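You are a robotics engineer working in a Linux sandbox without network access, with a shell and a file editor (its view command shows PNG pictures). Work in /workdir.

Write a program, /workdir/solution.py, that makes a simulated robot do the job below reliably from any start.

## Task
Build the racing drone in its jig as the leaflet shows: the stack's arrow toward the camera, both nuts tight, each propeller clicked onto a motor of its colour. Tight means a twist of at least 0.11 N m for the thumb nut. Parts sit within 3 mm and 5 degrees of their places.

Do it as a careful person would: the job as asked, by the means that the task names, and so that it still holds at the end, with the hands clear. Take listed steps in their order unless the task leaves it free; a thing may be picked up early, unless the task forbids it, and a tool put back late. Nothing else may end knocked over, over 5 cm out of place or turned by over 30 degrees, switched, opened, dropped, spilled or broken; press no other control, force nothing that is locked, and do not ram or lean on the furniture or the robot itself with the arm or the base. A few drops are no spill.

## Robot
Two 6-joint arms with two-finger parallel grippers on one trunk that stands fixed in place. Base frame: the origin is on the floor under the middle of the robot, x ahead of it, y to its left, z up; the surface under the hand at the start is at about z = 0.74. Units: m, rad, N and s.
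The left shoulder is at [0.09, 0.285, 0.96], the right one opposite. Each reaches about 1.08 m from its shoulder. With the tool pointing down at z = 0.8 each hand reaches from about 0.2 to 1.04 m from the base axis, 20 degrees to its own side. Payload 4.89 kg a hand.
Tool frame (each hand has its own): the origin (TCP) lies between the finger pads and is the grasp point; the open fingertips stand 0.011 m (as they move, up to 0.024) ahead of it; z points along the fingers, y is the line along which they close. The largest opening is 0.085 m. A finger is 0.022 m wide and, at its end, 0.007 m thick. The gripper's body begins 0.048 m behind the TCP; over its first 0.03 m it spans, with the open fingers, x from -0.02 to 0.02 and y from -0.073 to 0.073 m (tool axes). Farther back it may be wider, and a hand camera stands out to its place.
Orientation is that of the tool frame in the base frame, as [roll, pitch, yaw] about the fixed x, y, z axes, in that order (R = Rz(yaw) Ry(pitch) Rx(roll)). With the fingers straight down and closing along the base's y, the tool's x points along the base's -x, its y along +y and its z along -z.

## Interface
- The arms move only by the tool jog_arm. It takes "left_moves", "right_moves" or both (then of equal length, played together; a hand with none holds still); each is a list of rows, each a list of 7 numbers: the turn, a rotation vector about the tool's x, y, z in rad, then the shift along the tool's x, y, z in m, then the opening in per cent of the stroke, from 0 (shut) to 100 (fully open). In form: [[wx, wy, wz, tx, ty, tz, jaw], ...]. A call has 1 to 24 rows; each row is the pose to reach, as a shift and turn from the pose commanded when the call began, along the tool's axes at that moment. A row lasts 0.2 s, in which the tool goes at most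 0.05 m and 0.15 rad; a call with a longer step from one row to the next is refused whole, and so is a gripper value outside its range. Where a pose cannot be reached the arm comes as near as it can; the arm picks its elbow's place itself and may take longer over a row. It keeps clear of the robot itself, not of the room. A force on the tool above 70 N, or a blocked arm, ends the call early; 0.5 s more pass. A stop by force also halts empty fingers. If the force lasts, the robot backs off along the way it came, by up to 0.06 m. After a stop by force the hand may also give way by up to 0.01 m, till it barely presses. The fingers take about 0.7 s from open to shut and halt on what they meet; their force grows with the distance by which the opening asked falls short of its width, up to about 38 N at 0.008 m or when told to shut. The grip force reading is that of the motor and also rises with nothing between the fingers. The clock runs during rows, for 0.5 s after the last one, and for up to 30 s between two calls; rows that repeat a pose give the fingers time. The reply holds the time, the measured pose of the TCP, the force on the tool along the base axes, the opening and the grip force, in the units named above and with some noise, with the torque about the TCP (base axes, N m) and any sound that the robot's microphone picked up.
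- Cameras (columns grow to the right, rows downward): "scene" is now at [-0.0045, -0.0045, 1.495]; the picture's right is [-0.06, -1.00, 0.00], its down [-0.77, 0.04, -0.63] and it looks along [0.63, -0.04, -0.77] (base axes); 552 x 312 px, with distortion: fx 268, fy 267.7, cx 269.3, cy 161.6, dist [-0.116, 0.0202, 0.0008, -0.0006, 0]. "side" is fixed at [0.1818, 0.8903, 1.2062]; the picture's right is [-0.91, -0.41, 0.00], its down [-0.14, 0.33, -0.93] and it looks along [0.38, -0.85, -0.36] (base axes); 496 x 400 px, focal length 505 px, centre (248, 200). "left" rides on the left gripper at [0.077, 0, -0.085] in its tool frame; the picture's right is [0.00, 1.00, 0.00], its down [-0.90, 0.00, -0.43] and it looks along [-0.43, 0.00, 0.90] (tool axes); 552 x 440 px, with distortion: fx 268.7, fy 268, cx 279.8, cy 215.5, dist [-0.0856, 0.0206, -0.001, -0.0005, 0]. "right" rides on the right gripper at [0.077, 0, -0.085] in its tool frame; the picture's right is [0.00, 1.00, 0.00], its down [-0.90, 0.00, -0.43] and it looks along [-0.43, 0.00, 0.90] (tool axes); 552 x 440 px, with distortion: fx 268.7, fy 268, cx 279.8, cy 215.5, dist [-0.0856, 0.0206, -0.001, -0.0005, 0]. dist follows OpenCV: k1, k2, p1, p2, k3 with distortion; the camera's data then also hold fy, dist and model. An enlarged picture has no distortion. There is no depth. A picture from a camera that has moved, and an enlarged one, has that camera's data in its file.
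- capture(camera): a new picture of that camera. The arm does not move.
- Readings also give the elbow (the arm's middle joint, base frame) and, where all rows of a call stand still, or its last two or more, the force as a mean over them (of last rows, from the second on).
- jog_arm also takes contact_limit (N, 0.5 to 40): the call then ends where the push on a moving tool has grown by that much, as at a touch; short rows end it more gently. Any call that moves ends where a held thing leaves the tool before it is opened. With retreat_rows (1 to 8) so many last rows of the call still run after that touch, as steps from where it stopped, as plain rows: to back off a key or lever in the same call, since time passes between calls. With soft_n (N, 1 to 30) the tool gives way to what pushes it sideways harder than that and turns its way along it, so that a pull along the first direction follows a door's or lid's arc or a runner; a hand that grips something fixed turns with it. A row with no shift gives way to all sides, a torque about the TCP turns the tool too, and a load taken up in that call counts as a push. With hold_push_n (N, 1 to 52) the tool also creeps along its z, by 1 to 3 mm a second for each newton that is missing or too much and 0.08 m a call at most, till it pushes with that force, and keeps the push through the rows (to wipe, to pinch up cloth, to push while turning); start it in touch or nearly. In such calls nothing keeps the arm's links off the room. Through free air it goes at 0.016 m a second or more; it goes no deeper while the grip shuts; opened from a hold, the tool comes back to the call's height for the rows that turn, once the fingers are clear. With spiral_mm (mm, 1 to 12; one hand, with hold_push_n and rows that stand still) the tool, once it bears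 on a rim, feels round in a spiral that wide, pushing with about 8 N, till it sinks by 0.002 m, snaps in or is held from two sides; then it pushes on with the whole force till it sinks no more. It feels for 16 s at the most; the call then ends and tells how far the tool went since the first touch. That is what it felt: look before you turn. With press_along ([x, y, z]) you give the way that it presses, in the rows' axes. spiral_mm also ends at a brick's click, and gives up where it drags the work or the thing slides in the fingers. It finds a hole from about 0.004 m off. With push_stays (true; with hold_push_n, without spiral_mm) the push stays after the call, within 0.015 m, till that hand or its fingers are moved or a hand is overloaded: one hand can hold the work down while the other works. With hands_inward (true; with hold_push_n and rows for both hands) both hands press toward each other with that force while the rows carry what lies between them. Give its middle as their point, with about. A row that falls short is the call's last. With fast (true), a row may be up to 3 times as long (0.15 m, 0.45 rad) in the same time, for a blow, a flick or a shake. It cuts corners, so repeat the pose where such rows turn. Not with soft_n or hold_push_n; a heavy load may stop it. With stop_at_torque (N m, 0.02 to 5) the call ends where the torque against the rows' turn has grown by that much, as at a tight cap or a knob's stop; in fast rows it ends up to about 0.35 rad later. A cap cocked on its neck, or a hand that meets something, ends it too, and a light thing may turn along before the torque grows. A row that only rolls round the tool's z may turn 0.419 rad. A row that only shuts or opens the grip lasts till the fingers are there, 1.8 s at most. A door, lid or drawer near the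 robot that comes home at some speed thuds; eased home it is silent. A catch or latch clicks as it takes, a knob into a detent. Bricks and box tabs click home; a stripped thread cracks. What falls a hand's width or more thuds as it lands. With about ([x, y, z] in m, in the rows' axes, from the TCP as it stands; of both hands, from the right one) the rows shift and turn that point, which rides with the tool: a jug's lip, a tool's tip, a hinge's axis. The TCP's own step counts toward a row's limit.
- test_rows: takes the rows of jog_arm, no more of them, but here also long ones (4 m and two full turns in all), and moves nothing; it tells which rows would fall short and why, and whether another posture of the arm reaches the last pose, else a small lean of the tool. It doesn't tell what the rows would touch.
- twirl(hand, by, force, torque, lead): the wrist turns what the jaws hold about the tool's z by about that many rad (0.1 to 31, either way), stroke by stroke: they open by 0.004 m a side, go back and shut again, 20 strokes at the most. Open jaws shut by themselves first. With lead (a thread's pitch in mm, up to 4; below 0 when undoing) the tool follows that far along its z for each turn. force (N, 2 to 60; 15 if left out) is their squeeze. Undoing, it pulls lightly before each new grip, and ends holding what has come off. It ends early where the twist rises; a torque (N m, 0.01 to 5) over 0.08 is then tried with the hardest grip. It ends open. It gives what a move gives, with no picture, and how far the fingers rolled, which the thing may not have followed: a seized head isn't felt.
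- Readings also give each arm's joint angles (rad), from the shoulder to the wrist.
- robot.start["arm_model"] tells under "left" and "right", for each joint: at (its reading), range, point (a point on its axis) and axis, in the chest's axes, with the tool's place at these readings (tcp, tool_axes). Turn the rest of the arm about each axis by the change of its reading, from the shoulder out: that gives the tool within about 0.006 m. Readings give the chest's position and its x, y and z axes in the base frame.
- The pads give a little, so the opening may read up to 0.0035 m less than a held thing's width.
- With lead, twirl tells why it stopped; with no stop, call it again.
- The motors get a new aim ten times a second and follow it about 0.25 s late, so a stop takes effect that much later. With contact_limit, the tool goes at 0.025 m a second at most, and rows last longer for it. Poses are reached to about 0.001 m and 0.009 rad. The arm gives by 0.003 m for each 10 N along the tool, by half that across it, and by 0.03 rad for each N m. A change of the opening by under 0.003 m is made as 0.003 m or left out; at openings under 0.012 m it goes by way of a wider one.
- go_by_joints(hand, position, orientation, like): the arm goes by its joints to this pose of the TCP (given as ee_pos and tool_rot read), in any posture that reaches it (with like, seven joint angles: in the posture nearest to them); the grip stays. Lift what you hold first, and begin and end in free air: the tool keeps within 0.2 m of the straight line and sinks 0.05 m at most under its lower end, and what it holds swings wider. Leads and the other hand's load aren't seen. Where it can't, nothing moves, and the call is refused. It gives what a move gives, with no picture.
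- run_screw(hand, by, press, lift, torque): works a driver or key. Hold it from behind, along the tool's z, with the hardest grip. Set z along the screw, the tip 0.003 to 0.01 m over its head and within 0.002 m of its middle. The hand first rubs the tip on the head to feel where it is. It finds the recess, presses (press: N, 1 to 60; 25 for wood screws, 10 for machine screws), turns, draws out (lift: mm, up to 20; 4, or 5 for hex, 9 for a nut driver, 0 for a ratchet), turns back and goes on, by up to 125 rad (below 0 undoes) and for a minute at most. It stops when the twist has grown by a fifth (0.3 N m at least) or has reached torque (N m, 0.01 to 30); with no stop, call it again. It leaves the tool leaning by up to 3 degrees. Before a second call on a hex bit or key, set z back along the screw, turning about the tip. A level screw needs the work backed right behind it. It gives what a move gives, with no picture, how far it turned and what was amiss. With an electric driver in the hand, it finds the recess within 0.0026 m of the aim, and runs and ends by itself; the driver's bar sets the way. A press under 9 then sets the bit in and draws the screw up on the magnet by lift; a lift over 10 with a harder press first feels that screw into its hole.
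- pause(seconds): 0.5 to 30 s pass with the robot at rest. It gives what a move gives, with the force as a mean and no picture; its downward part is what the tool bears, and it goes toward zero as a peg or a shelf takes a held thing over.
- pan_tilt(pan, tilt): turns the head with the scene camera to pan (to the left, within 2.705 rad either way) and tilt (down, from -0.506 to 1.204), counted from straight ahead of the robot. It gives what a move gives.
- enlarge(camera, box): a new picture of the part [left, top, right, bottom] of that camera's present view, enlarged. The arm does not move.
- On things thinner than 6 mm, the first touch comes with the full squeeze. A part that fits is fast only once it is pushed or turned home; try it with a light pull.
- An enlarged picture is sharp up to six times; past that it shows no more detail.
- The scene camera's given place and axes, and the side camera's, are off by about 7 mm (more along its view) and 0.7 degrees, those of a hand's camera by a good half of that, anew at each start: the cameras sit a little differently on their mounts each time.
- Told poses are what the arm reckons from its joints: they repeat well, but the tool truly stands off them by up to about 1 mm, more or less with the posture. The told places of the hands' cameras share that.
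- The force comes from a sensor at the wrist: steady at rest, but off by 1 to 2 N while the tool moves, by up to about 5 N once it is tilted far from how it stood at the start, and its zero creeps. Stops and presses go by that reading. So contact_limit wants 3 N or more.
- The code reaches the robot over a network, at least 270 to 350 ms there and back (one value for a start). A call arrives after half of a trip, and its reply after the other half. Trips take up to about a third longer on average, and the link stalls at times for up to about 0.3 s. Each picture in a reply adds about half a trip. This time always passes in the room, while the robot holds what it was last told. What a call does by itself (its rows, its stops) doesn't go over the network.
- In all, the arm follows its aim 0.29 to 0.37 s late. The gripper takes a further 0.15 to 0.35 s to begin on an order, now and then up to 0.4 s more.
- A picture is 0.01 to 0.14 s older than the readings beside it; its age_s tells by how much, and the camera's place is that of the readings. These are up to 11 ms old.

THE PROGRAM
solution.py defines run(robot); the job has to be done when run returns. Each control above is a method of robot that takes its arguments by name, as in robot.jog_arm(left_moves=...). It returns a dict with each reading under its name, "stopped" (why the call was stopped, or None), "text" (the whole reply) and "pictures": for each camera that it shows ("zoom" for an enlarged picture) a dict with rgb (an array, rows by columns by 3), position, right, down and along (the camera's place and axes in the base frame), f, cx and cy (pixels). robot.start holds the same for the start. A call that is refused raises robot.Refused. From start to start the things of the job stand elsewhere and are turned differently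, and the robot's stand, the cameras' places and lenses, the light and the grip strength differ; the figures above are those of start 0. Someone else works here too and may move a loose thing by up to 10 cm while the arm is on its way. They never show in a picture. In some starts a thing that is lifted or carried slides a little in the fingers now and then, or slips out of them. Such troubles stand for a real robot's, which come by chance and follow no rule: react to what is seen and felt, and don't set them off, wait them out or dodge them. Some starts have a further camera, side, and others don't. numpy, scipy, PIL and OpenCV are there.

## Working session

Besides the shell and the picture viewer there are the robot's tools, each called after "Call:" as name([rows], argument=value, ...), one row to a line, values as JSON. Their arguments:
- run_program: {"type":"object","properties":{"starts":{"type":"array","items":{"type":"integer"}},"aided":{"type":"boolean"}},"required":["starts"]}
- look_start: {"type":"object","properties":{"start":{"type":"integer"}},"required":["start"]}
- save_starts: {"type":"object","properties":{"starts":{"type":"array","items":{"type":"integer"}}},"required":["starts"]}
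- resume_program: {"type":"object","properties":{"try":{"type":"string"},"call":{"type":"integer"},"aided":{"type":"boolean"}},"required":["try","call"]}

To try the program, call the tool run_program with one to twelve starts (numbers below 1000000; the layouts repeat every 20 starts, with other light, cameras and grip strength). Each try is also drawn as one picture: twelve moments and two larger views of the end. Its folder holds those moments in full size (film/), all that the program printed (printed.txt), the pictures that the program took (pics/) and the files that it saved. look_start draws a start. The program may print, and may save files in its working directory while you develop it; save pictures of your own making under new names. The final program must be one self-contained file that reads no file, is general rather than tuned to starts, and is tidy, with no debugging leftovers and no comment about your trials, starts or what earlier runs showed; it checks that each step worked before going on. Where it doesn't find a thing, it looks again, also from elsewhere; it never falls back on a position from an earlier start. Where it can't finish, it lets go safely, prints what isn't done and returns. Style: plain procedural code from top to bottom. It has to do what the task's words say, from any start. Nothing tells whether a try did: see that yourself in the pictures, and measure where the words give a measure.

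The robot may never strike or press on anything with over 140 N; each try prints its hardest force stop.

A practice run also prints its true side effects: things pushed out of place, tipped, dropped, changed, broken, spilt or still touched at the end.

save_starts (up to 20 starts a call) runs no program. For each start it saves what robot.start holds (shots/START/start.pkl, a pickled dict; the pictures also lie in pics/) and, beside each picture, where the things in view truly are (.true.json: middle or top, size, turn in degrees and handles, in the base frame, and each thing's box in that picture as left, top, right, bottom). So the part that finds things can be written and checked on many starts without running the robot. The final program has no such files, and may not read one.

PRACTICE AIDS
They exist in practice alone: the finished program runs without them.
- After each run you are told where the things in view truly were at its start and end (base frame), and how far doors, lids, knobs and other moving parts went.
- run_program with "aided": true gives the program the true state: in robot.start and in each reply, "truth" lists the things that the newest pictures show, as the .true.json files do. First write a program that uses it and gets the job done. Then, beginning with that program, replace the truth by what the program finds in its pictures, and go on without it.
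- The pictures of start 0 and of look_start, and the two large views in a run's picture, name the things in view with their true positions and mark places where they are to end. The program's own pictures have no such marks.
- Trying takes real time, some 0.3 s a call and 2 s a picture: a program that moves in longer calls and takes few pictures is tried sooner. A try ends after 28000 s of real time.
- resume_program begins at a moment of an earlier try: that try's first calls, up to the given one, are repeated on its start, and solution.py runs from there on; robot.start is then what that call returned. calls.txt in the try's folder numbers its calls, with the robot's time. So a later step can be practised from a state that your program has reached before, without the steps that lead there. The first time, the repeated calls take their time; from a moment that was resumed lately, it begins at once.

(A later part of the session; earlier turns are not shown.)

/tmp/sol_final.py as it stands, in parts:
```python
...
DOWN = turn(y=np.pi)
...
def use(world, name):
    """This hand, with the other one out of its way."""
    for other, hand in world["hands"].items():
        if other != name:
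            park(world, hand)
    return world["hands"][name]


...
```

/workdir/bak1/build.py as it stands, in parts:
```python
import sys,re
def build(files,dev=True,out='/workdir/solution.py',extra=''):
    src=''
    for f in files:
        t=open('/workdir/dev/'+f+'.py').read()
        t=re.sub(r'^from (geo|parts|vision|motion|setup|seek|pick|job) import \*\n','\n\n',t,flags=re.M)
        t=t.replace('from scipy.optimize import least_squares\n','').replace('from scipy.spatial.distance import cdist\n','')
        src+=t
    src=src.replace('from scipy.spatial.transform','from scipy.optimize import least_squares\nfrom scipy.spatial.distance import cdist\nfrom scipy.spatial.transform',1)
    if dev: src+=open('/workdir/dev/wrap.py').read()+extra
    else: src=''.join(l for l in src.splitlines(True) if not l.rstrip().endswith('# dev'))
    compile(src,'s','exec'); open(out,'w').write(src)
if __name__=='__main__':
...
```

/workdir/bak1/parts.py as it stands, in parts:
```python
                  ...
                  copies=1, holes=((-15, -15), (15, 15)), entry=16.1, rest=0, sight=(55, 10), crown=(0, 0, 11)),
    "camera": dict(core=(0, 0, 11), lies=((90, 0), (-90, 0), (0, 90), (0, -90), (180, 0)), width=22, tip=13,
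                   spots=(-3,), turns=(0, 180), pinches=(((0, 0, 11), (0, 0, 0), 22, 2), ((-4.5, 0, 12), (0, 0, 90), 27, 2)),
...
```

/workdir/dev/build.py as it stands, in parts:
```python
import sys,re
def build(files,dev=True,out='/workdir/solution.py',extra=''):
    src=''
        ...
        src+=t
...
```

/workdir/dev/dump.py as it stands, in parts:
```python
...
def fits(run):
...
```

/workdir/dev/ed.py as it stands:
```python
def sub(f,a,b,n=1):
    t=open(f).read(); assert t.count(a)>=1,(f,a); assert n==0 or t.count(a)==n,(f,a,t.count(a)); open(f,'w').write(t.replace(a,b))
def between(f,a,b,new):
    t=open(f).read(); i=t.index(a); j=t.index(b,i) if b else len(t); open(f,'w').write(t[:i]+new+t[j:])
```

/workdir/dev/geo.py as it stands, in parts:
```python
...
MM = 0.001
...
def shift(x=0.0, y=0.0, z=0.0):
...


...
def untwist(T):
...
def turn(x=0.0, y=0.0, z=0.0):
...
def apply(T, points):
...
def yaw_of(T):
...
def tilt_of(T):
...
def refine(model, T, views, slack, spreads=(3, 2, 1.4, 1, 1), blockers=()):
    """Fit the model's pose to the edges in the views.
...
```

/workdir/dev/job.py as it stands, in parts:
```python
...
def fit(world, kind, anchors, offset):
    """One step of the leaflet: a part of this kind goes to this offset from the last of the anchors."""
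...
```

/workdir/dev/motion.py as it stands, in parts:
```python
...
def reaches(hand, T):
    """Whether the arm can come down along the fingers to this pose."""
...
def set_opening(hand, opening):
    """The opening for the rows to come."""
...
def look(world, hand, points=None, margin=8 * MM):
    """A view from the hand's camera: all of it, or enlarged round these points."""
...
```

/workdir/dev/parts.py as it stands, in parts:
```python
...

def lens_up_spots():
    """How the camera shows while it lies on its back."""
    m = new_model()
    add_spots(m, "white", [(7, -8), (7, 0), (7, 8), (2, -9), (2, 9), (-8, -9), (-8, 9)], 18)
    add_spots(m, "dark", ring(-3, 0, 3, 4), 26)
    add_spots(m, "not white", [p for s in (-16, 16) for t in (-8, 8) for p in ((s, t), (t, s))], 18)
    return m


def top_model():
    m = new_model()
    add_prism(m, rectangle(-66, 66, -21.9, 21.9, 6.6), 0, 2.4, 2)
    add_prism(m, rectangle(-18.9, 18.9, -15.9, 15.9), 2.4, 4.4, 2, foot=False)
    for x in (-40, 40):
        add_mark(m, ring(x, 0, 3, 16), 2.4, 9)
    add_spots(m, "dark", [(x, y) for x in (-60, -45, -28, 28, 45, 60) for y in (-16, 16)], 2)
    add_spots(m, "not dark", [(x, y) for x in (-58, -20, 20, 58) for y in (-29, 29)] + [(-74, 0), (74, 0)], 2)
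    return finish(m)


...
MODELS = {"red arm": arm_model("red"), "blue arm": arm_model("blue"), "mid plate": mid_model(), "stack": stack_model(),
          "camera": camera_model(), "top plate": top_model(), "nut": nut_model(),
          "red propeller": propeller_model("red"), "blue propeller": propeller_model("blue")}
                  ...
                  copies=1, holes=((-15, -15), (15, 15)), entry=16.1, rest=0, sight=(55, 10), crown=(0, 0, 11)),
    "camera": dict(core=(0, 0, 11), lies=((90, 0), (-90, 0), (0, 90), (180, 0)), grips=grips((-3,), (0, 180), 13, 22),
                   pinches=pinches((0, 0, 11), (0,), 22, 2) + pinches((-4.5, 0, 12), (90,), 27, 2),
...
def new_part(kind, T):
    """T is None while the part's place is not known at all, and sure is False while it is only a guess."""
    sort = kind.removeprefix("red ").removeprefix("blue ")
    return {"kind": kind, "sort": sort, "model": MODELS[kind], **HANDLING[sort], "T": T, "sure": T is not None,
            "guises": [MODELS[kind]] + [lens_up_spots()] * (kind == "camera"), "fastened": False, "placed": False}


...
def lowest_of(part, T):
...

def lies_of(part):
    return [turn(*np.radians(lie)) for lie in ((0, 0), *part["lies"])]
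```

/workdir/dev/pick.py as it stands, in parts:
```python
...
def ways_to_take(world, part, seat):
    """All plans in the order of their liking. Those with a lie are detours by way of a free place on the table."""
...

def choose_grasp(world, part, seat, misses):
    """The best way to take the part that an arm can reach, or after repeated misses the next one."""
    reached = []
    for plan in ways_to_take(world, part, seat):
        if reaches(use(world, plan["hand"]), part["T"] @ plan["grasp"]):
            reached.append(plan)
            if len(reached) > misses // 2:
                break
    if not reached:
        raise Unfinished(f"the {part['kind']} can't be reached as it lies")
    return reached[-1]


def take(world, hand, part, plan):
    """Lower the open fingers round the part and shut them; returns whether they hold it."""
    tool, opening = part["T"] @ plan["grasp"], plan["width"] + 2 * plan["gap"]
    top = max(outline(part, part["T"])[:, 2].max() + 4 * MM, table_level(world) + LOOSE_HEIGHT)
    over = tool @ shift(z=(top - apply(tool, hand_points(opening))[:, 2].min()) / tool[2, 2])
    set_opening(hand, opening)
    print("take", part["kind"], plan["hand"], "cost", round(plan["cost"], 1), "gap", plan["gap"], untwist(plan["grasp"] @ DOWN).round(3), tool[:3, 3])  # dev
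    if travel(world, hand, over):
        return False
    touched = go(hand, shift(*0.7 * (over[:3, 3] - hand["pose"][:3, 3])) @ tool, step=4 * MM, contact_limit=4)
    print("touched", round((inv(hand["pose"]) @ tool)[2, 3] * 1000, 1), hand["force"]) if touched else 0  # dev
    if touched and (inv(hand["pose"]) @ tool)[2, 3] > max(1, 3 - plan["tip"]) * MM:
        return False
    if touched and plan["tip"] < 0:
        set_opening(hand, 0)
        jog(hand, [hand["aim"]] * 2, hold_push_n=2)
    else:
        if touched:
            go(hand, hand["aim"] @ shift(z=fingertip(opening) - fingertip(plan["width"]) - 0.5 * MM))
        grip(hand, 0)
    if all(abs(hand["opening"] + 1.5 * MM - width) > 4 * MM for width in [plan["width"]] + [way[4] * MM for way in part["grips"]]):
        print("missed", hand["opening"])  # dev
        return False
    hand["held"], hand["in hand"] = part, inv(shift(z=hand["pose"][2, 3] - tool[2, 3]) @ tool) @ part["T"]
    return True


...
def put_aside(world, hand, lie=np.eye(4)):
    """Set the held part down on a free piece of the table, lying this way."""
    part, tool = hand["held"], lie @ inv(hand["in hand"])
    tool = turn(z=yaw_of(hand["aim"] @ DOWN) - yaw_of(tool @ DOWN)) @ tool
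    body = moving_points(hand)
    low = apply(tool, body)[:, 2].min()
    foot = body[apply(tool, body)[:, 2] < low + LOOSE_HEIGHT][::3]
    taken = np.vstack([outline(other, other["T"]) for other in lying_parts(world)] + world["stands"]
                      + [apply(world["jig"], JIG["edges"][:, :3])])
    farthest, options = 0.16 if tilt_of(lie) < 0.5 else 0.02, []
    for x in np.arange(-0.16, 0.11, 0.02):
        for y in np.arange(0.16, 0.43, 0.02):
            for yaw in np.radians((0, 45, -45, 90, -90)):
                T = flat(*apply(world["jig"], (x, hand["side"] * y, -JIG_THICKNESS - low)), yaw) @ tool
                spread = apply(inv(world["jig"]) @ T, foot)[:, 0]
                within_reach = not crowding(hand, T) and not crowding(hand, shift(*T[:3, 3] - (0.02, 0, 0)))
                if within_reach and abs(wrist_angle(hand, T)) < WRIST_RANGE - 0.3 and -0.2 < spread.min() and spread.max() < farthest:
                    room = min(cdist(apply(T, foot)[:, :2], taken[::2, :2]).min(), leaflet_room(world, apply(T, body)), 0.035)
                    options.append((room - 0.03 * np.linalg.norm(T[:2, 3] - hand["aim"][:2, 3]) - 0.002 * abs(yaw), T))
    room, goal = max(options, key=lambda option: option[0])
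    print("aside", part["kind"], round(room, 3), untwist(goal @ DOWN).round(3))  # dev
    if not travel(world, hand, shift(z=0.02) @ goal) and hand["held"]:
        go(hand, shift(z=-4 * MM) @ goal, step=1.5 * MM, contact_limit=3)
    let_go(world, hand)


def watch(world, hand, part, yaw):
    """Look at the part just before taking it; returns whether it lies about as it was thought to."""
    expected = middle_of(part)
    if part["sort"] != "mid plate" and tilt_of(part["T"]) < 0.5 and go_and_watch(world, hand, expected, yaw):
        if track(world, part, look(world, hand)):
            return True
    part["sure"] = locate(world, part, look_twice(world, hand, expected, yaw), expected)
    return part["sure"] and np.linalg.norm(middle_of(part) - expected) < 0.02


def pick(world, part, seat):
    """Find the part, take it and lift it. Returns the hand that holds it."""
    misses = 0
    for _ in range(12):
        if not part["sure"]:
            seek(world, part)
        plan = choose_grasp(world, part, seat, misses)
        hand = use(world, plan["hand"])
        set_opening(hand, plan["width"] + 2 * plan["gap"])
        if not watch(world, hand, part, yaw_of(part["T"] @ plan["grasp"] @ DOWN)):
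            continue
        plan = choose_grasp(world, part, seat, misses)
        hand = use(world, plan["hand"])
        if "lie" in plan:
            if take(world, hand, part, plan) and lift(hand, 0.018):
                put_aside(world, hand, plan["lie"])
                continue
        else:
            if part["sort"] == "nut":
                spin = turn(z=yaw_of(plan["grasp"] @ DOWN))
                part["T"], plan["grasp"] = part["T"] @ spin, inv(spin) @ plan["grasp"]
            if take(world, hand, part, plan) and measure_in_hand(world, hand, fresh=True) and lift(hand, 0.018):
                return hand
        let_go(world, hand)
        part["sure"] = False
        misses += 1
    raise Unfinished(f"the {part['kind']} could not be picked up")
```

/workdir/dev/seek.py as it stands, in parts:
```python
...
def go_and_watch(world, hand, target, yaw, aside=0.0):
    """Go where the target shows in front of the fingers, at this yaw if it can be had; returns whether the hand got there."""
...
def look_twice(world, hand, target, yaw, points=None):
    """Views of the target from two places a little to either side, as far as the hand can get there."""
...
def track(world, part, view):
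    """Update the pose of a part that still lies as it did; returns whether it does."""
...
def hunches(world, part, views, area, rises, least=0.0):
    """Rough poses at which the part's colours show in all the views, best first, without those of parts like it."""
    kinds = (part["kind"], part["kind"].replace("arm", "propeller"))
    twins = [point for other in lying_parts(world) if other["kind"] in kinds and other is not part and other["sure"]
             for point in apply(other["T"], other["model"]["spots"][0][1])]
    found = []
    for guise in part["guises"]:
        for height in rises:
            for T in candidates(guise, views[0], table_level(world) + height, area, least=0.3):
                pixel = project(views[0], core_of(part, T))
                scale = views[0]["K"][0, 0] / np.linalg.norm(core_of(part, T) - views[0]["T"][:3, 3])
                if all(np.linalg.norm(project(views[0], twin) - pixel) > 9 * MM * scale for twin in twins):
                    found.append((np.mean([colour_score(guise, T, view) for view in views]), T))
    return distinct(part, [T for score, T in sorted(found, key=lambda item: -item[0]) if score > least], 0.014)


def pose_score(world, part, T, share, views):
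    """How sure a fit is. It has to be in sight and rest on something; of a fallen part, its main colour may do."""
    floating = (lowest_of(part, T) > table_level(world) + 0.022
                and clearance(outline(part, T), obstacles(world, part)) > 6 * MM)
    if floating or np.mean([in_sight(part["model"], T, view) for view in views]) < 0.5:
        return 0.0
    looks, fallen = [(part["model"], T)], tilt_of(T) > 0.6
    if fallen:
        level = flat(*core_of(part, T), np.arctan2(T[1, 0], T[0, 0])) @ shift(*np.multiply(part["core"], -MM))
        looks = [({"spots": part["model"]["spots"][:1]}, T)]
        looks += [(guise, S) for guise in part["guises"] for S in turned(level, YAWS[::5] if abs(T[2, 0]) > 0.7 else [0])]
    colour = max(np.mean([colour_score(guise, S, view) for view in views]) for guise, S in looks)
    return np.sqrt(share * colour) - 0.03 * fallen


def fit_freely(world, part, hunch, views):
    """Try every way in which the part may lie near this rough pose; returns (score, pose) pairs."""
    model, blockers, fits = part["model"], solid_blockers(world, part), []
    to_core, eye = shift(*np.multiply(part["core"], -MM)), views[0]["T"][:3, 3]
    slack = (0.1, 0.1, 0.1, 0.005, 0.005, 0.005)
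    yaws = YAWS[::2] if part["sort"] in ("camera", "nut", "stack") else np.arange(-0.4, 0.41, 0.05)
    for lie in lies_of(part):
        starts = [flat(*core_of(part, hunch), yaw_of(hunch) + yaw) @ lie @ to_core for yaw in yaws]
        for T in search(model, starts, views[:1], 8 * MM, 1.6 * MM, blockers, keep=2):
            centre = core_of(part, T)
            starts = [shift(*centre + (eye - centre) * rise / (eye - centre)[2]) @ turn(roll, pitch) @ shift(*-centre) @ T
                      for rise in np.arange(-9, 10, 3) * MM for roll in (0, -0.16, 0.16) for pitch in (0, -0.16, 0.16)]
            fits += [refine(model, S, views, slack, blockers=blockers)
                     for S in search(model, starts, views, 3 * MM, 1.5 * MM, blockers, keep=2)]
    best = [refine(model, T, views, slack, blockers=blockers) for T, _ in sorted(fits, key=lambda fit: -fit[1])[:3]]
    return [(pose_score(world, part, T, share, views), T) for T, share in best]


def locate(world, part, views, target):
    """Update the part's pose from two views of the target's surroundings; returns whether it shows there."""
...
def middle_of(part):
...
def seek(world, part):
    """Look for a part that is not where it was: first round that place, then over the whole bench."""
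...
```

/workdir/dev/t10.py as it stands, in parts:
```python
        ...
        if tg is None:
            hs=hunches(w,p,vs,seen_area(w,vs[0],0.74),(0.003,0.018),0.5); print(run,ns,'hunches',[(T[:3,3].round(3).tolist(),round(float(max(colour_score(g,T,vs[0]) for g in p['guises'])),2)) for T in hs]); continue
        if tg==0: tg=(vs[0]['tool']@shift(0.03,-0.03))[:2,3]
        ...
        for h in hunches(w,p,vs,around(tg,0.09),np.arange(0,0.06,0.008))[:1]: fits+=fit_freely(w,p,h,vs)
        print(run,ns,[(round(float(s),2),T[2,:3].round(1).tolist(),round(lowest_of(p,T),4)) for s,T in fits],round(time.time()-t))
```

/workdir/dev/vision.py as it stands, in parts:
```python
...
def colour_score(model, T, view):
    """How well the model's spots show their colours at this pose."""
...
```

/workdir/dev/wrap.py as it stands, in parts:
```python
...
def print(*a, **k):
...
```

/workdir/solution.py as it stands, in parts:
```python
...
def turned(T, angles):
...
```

```bash
cd /workdir/dev; python3 - <<'E'
from ed import *
between('parts.py','def lens_up_spots():','def top_model():','''def camera_spots(up):
    """The colours that the camera shows from above while this axis of it points up."""
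    a, b = [axis for axis in np.eye(3) if abs(axis @ up) < 0.5]
    half, middle, lens = np.array([9, 11, 11]), np.array([0, 0, 11]), np.array([-15.5, 0, 14])
    face = [middle + half * (up + 0.7 * (i * a + j * b)) for i in (-1, 0, 1) for j in (-1, 0, 1)]
    spots = [("white", [p for p in face if up[0] > -0.5 or np.linalg.norm((p - lens)[1:]) > 8]),
             ("not white", [middle + half * up + (half + 5) * side * axis for axis in (a, b) for side in (-1, 1)]),
             ("dark", [lens - 5.5 * b, lens + 5.5 * b])]
    return [(colour, np.array(points) * MM) for colour, points in spots[:2 if up[0] > 0.5 else 3]]


''')
sub('parts.py','(0, 90), (180, 0))','(0, 90), (0, -90), (180, 0))')
sub('parts.py','''"guises": [MODELS[kind]] + [lens_up_spots()] * (kind == "camera"), ''','')
between('parts.py','def lies_of(part):',None,'''def lies_of(part):
    return [turn(*np.radians(lie)) for lie in ((0, 0), *part["lies"])]


def spots_at(part, T):
    """The colours that tell the part at this pose. Of most fallen parts, only the main one does."""
    if part["sort"] == "camera":
        return camera_spots(max((lie[2, :3] for lie in lies_of(part)), key=lambda up: up @ T[2, :3]))
    return part["model"]["spots"][:1 if tilt_of(T) > 0.6 else None]


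def guises(part):
    """Level sets of colour spots to search for."""
    if part["sort"] != "camera":
        return [part["model"]]
    on_back = shift(-0.011, 0, 0.009) @ turn(y=np.pi / 2)
    return [part["model"], {"spots": [(colour, apply(on_back, points)) for colour, points in spots_at(part, on_back)]}]
''')
sub('seek.py','for guise in part["guises"]:','for guise in guises(part):')
sub('seek.py','"""How sure a fit is. It has to be in sight and rest on something; of a fallen part, its main colour may do."""','"""How sure a fit is. It has to be in sight and rest on something; the fewer colours bear it out, the more doubt."""')
between('seek.py','''    looks, fallen = ''','def fit_freely(','''    spots = spots_at(part, T)
    doubt = 0.02 * (tilt_of(T) > 0.6) + 0.12 * (part["sort"] == "camera" and len(spots) < 3)
    return np.sqrt(share * np.mean([colour_score({"spots": spots}, T, view) for view in views])) - doubt


''')
sub('seek.py','''    best = [refine(model, T, views, slack, blockers=blockers) for T, _ in sorted(fits, key=lambda fit: -fit[1])[:3]]
''','''    fits.sort(key=lambda fit: -pose_score(world, part, *fit, views))
    best = [refine(model, T, views, slack, blockers=blockers) for T, _ in fits[:4]]
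''')
sub('t10.py',"p['guises']","guises(p)")
sub('t10.py',"round(lowest_of(p,T),4)","round(float(lowest_of(p,T)),3)")
sub('t10.py',"for T in hs])","for T in hs[:5]])")
E
python3 t10.py
```

```text
012_start10 (114, 116) [(0.77, [1.0, -0.0, -0.0], 0.74), (0.77, [1.0, -0.0, -0.0], 0.74), (0.77, [1.0, -0.0, -0.0], 0.74), (0.77, [1.0, -0.0, -0.0], 0.74)] 5
012_start10 (134, 136) [(0.93, [0.0, 1.0, -0.0], 0.74), (0.93, [0.0, 1.0, -0.0], 0.74), (0.83, [-0.2, -0.0, -1.0], 0.742), (0.74, [-0.2, -0.0, -1.0], 0.744)] 5
012_start10 (139, 141) [(0.94, [0.0, 1.0, -0.0], 0.739), (0.94, [0.0, 1.0, -0.0], 0.739), (0.94, [0.0, 1.0, -0.0], 0.739), (0.9, [-0.3, -0.0, -1.0], 0.738)] 5
012_start10 (204, 206) [(0.61, [-0.1, 1.0, -0.2], 0.769), (0.6, [-0.1, 1.0, -0.2], 0.769), (0.59, [-0.1, 1.0, -0.3], 0.772), (0.56, [0.1, -0.2, -1.0], 0.782)] 5
012_start10 (152,) hunches [([0.598, 0.266, 0.758], 0.89), ([0.602, 0.266, 0.743], 0.88), ([0.732, 0.13, 0.758], 0.87), ([0.742, 0.052, 0.758], 0.8), ([0.736, 0.122, 0.743], 0.79)]
012_start6 (38, 40) [(0.85, [0.0, 1.0, -0.0], 0.739), (0.85, [0.0, 1.0, -0.0], 0.739), (0.84, [0.0, -0.0, 1.0], 0.739), (0.83, [0.0, -0.0, 1.0], 0.739)] 5
012_start6 (43, 45) [(0.88, [0.0, 1.0, -0.0], 0.739), (0.88, [0.0, 1.0, -0.0], 0.739), (0.81, [0.0, -0.0, 1.0], 0.739), (0.77, [1.0, 0.0, -0.1], 0.733)] 5
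012_start6 (78, 80) [(0.89, [-0.0, -1.0, -0.0], 0.739), (0.88, [-0.0, -1.0, -0.0], 0.739), (0.89, [-0.0, -1.0, -0.0], 0.739), (0.88, [-0.0, -1.0, -0.0], 0.739)] 5
012_start6 (94, 96) [(0.87, [-0.0, -1.0, -0.0], 0.739), (0.87, [0.0, -1.0, -0.0], 0.739), (0.82, [-0.0, 0.1, 1.0], 0.739), (0.82, [-0.0, 0.1, 1.0], 0.739)] 5
012_start6 (58, 60) [(0.78, [1.0, -0.0, -0.1], 0.741), (0.78, [1.0, 0.0, -0.0], 0.74), (0.78, [1.0, -0.0, -0.1], 0.741), (0.78, [1.0, 0.0, -0.0], 0.74)] 4
012_start0 (89,) hunches [([0.589, 0.405, 0.758], 0.92), ([0.593, 0.405, 0.743], 0.88), ([0.721, 0.331, 0.743], 0.77), ([0.699, 0.427, 0.758], 0.73), ([0.711, 0.333, 0.758], 0.72)]
```

```bash
cd /workdir/dev; python3 - <<'E'
from ed import *
between('pick.py','def choose_grasp(','def take(','''def choose_grasp(world, part, seat, misses):
    """The best way to take the part that an arm can reach, or after repeated misses the next one. None if there is none."""
    reached = []
    for _, plan in zip(range(60), ways_to_take(world, part, seat)):
        if reaches(use(world, plan["hand"]), part["T"] @ plan["grasp"]):
            reached.append(plan)
            if len(reached) > misses // 2:
                break
    return reached[-1] if reached else None


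''')
sub('pick.py','''    room, goal = max(options, key=lambda option: option[0])
    print("aside", part["kind"], round(room, 3), untwist(goal @ DOWN).round(3))  # dev
''','''    goals = [T for _, T in sorted(options, key=lambda option: -option[0])]
    goal = next((T for T in goals[:60:3] if reaches(hand, T)), goals[0])
    print("aside", part["kind"], untwist(goal @ DOWN).round(3))  # dev
''')
between('pick.py','def watch(world','        if "lie" in plan:','''def watch(world, part, plan):
    """Look at the part just before taking it; returns whether it lies about as it was thought to."""
    hand, expected, yaw = use(world, plan["hand"]), middle_of(part), yaw_of(part["T"] @ plan["grasp"] @ DOWN)
    set_opening(hand, plan["width"] + 2 * plan["gap"])
    if part["sort"] != "mid plate" and tilt_of(part["T"]) < 0.5 and go_and_watch(world, hand, expected, yaw):
        if track(world, part, look(world, hand)):
            return True
    part["sure"] = locate(world, part, look_twice(world, hand, expected, yaw), expected)
    return part["sure"] and np.linalg.norm(middle_of(part) - expected) < 0.02


def pick(world, part, seat):
    """Find the part, take it and lift it. Returns the hand that holds it."""
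    misses = 0
    for _ in range(12):
        if not part["sure"]:
            seek(world, part)
        plan = choose_grasp(world, part, seat, misses)
        if plan and not watch(world, part, plan):
            continue
        plan = plan and choose_grasp(world, part, seat, misses)
        if not plan:
            part["sure"] = False
            continue
        hand = use(world, plan["hand"])
''')
E
sed -n '/^def pick/,$p' pick.py; (python3 t9.py n 0 13 > /tmp/a.txt 2>&1 &  python3 t9.py f 1 15; wait; cat /tmp/a.txt)
```

```text
def pick(world, part, seat):
    """Find the part, take it and lift it. Returns the hand that holds it."""
    misses = 0
    for _ in range(12):
        if not part["sure"]:
            seek(world, part)
        plan = choose_grasp(world, part, seat, misses)
        if plan and not watch(world, part, plan):
            continue
        plan = plan and choose_grasp(world, part, seat, misses)
        if not plan:
            part["sure"] = False
            continue
        hand = use(world, plan["hand"])
        if "lie" in plan:
            if take(world, hand, part, plan) and lift(hand, 0.018):
                put_aside(world, hand, plan["lie"])
                continue
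        else:
            if part["sort"] == "nut":
                spin = turn(z=yaw_of(plan["grasp"] @ DOWN))
                part["T"], plan["grasp"] = part["T"] @ spin, inv(spin) @ plan["grasp"]
            if take(world, hand, part, plan) and measure_in_hand(world, hand, fresh=True) and lift(hand, 0.018):
                return hand
        let_go(world, hand)
        part["sure"] = False
        misses += 1
    raise Unfinished(f"the {part['kind']} could not be picked up")
1 blu:l14L90^28 aside[-0.02   0.231]c32 blu:l10g2L0^38 aside[0.03  0.193]c39 blu:l1 mid:r1 aside[-0.04  -0.383]c18 red:l14L90^27 aside[-0.107  0.298]c38 red:l7L0^52 aside[-0.077  0.317]c53 red:l0 blu:l14L90^27 aside[-0.044  0.301]c46 blu:l7L0^52 aside[-0.033  0.3  ]c33 blu:l0 red:l2 mid:r2S sta:l0 cam:l0 top:r0 nut:r7L0^38 aside[-0.12 -0.36]c21 nut:r0 nut:l14L90^15 aside[-0.146  0.261]c81 nut:l14L90 aside[-0.146  0.241]c73 nut:l14L90 aside[-0.146  0.241]c73 nut:l14L90 aside[-0.146  0.241]c73 nut:l14L90 aside[-0.146  0.241]c73 nut:l14L90 aside[-0.146  0.241]c73 nut:l14L90 aside[-0.146  0.241]c73 nut:l14L90 aside[-0.146  0.241]c73 nut:l14L90 aside[-0.146  0.241]c73 nut:l14L90 aside[-0.146  0.241]c73 nut:l14L90 aside[-0.146  0.241]c73 nut:l14L90 aside[-0.146  0.241]c73 the nut could not be picked up cpu 40 sim 783 350 worst 7 ('put_aside', 'mid plate')
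15 red:r0 aside[-0.14  -0.321]c19 blu:l1 red:l0 blu:l7L0^52 aside[-0.09   0.214]c30 blu:l0 red:l7L0^52 aside[0.024 0.407]c60 red:l2 mid:r2S sta:l0 cam:l14L90^38 aside[-0.11   0.265]c92 cam:r12L0^37 aside[-0.077 -0.32 ]c30 cam:r0 top:r0 nut:l7L0^52 aside[-0.04  0.18]c52 nut:l0 nut:l7L0^38 aside[0.04 0.22]c57 nut:l0 blu:r0 red:r1 red:r0 blu:r0 cpu 39 sim 594 275 worst 8 ('press', None)
0 blu:l1 red:l0 blu:l1 red:l1 mid:r0g4 sta:l0 cam:l0 top:r0 nut:r0 nut:l0 blu:r0 red:r1 red:r0 blu:r0 cpu 30 sim 431 205 worst 8 ('press', None)
13 mid:r1g4 aside[ 0.021 -0.417]c28 blu:l0 red:l0 blu:l1 red:l2 mid:r2S sta:l0 cam:l0 top:r0 nut:r0 nut:r6L0^15 aside[-0.06 -0.2 ]c9 nut:r0 blu:r0 red:r2^15 red:r3^28 blu:r0 cpu 30 sim 467 222 worst 8 ('put_aside', 'nut')
```

```bash
cd /workdir/dev; python3 - <<'E'
from ed import *
sub('pick.py','''    """Set the held part down on a free piece of the table, lying this way."""''','''    """Set the held part down on a free piece of the table, lying this way. If that is not upright, it is turned."""''')
sub('pick.py','''    farthest, options = 0.16 if tilt_of(lie) < 0.5 else 0.02, []
''','''    farthest, turning, options = (0.16, -0.002, []) if tilt_of(lie) < 0.5 else (0.02, 0.01, [])
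''')
sub('pick.py','- 0.002 * abs(yaw), T))','+ turning * abs(yaw), T))')
E
(python3 t9.py f 2 5 > /tmp/a.txt 2>&1 &  python3 t9.py f 1 12; wait; cat /tmp/a.txt); python3 build.py; wc -l ../solution.py
```

```text
1 blu:l14L90^28 aside[-0.069  0.42 ]c38 blu:l7L0^53 aside[-0.088  0.449]c68 blu:l1 mid:r1 aside[-0.04  -0.383]c18 red:l14L90^27 aside[-0.057  0.23 ]c41 red:l7L0^38 aside[-0.056  0.217]c28 red:l2 blu:l14L90^27 aside[-0.083  0.28 ]c35 blu:l7L0^52 aside[-0.063  0.288]c41 blu:l0 red:l2 mid:r2S sta:l0 cam:l0 top:r0 nut:r7L0^38 aside[-0.12 -0.36]c21 nut:r0 nut:l14L90^15 aside[-0.141  0.254]c82 nut:l7L0^38 aside[-0.14  0.22]c70 nut:l0 blu:r0 red:r1 red:r1 blu:r0 cpu 42 sim 681 307 worst 7 ('put_aside', 'mid plate')
12 blu:l14L90^27 aside[-0.048  0.335]c51 blu:l7L0^52 aside[0.011 0.305]c27 blu:l1 red:l14L90^28 aside[-0.117  0.167]c37 red:l7L0^53 aside[-0.096  0.296]c34 red:r6 blu:l7L0^38 aside[0.029 0.31 ]c37 blu:l1 red:l14L90^27 aside[-0.063  0.28 ]c40 red:l7L0^52 aside[-0.063  0.293]c39 red:r6 mid:r0 sta:l0 cam:l0 top:r0 nut:l7L0^38 aside[-0.04  0.26]c72 nut:l0 nut:l0 blu:r0 red:r1 red:r2^15 blu:r0 cpu 40 sim 629 288 worst 8 ('press', None)
2 blu:l1 mid:r2S aside[ 0.037 -0.399]c49 red:l7L0^38 aside[-0.012  0.271]c49 red:l0 blu:l1 red:l14L90 aside[-0.036  0.231]c50 red:l7L0^38 aside[-0.006  0.27 ]c68 red:l1 mid:r2S sta:l0 cam:l0 top:r0 nut:r7L0^38 aside[ 0.   -0.42]c87 nut:r0 nut:l8g2L0^38 aside[0.06 0.18]c52 nut:l0 blu:r0 red:r1 red:r0 blu:r0 cpu 38 sim 577 266 worst 7 ('take', None)
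5 blu:l1 red:l0 blu:l7L0^38 aside[-0.039  0.248]c39 blu:l1 red:l18L140^10 aside[-0.083  0.344]c43 red:l14L90^28 aside[-0.057  0.346]c62 red:r13L0^52 aside[-0.075 -0.18 ]c12 red:r1 mid:r0 sta:l0 cam:l14L90 aside[-0.019  0.231]c58 cam:l7L0^38 aside[-0.02   0.276]c97 cam:l0 top:r0 nut:l11g2L0^38 aside[-0.1  0.2]c72 nut:l0 nut:r14L90 aside[-0.02  -0.174]c13 nut:r8L0^52 aside[-0.   -0.16]c32 nut:r0 blu:r0 red:r1 red:r1 blu:r0 cpu 43 sim 673 302 worst 8 ('press', None)
1779 ../solution.py
```

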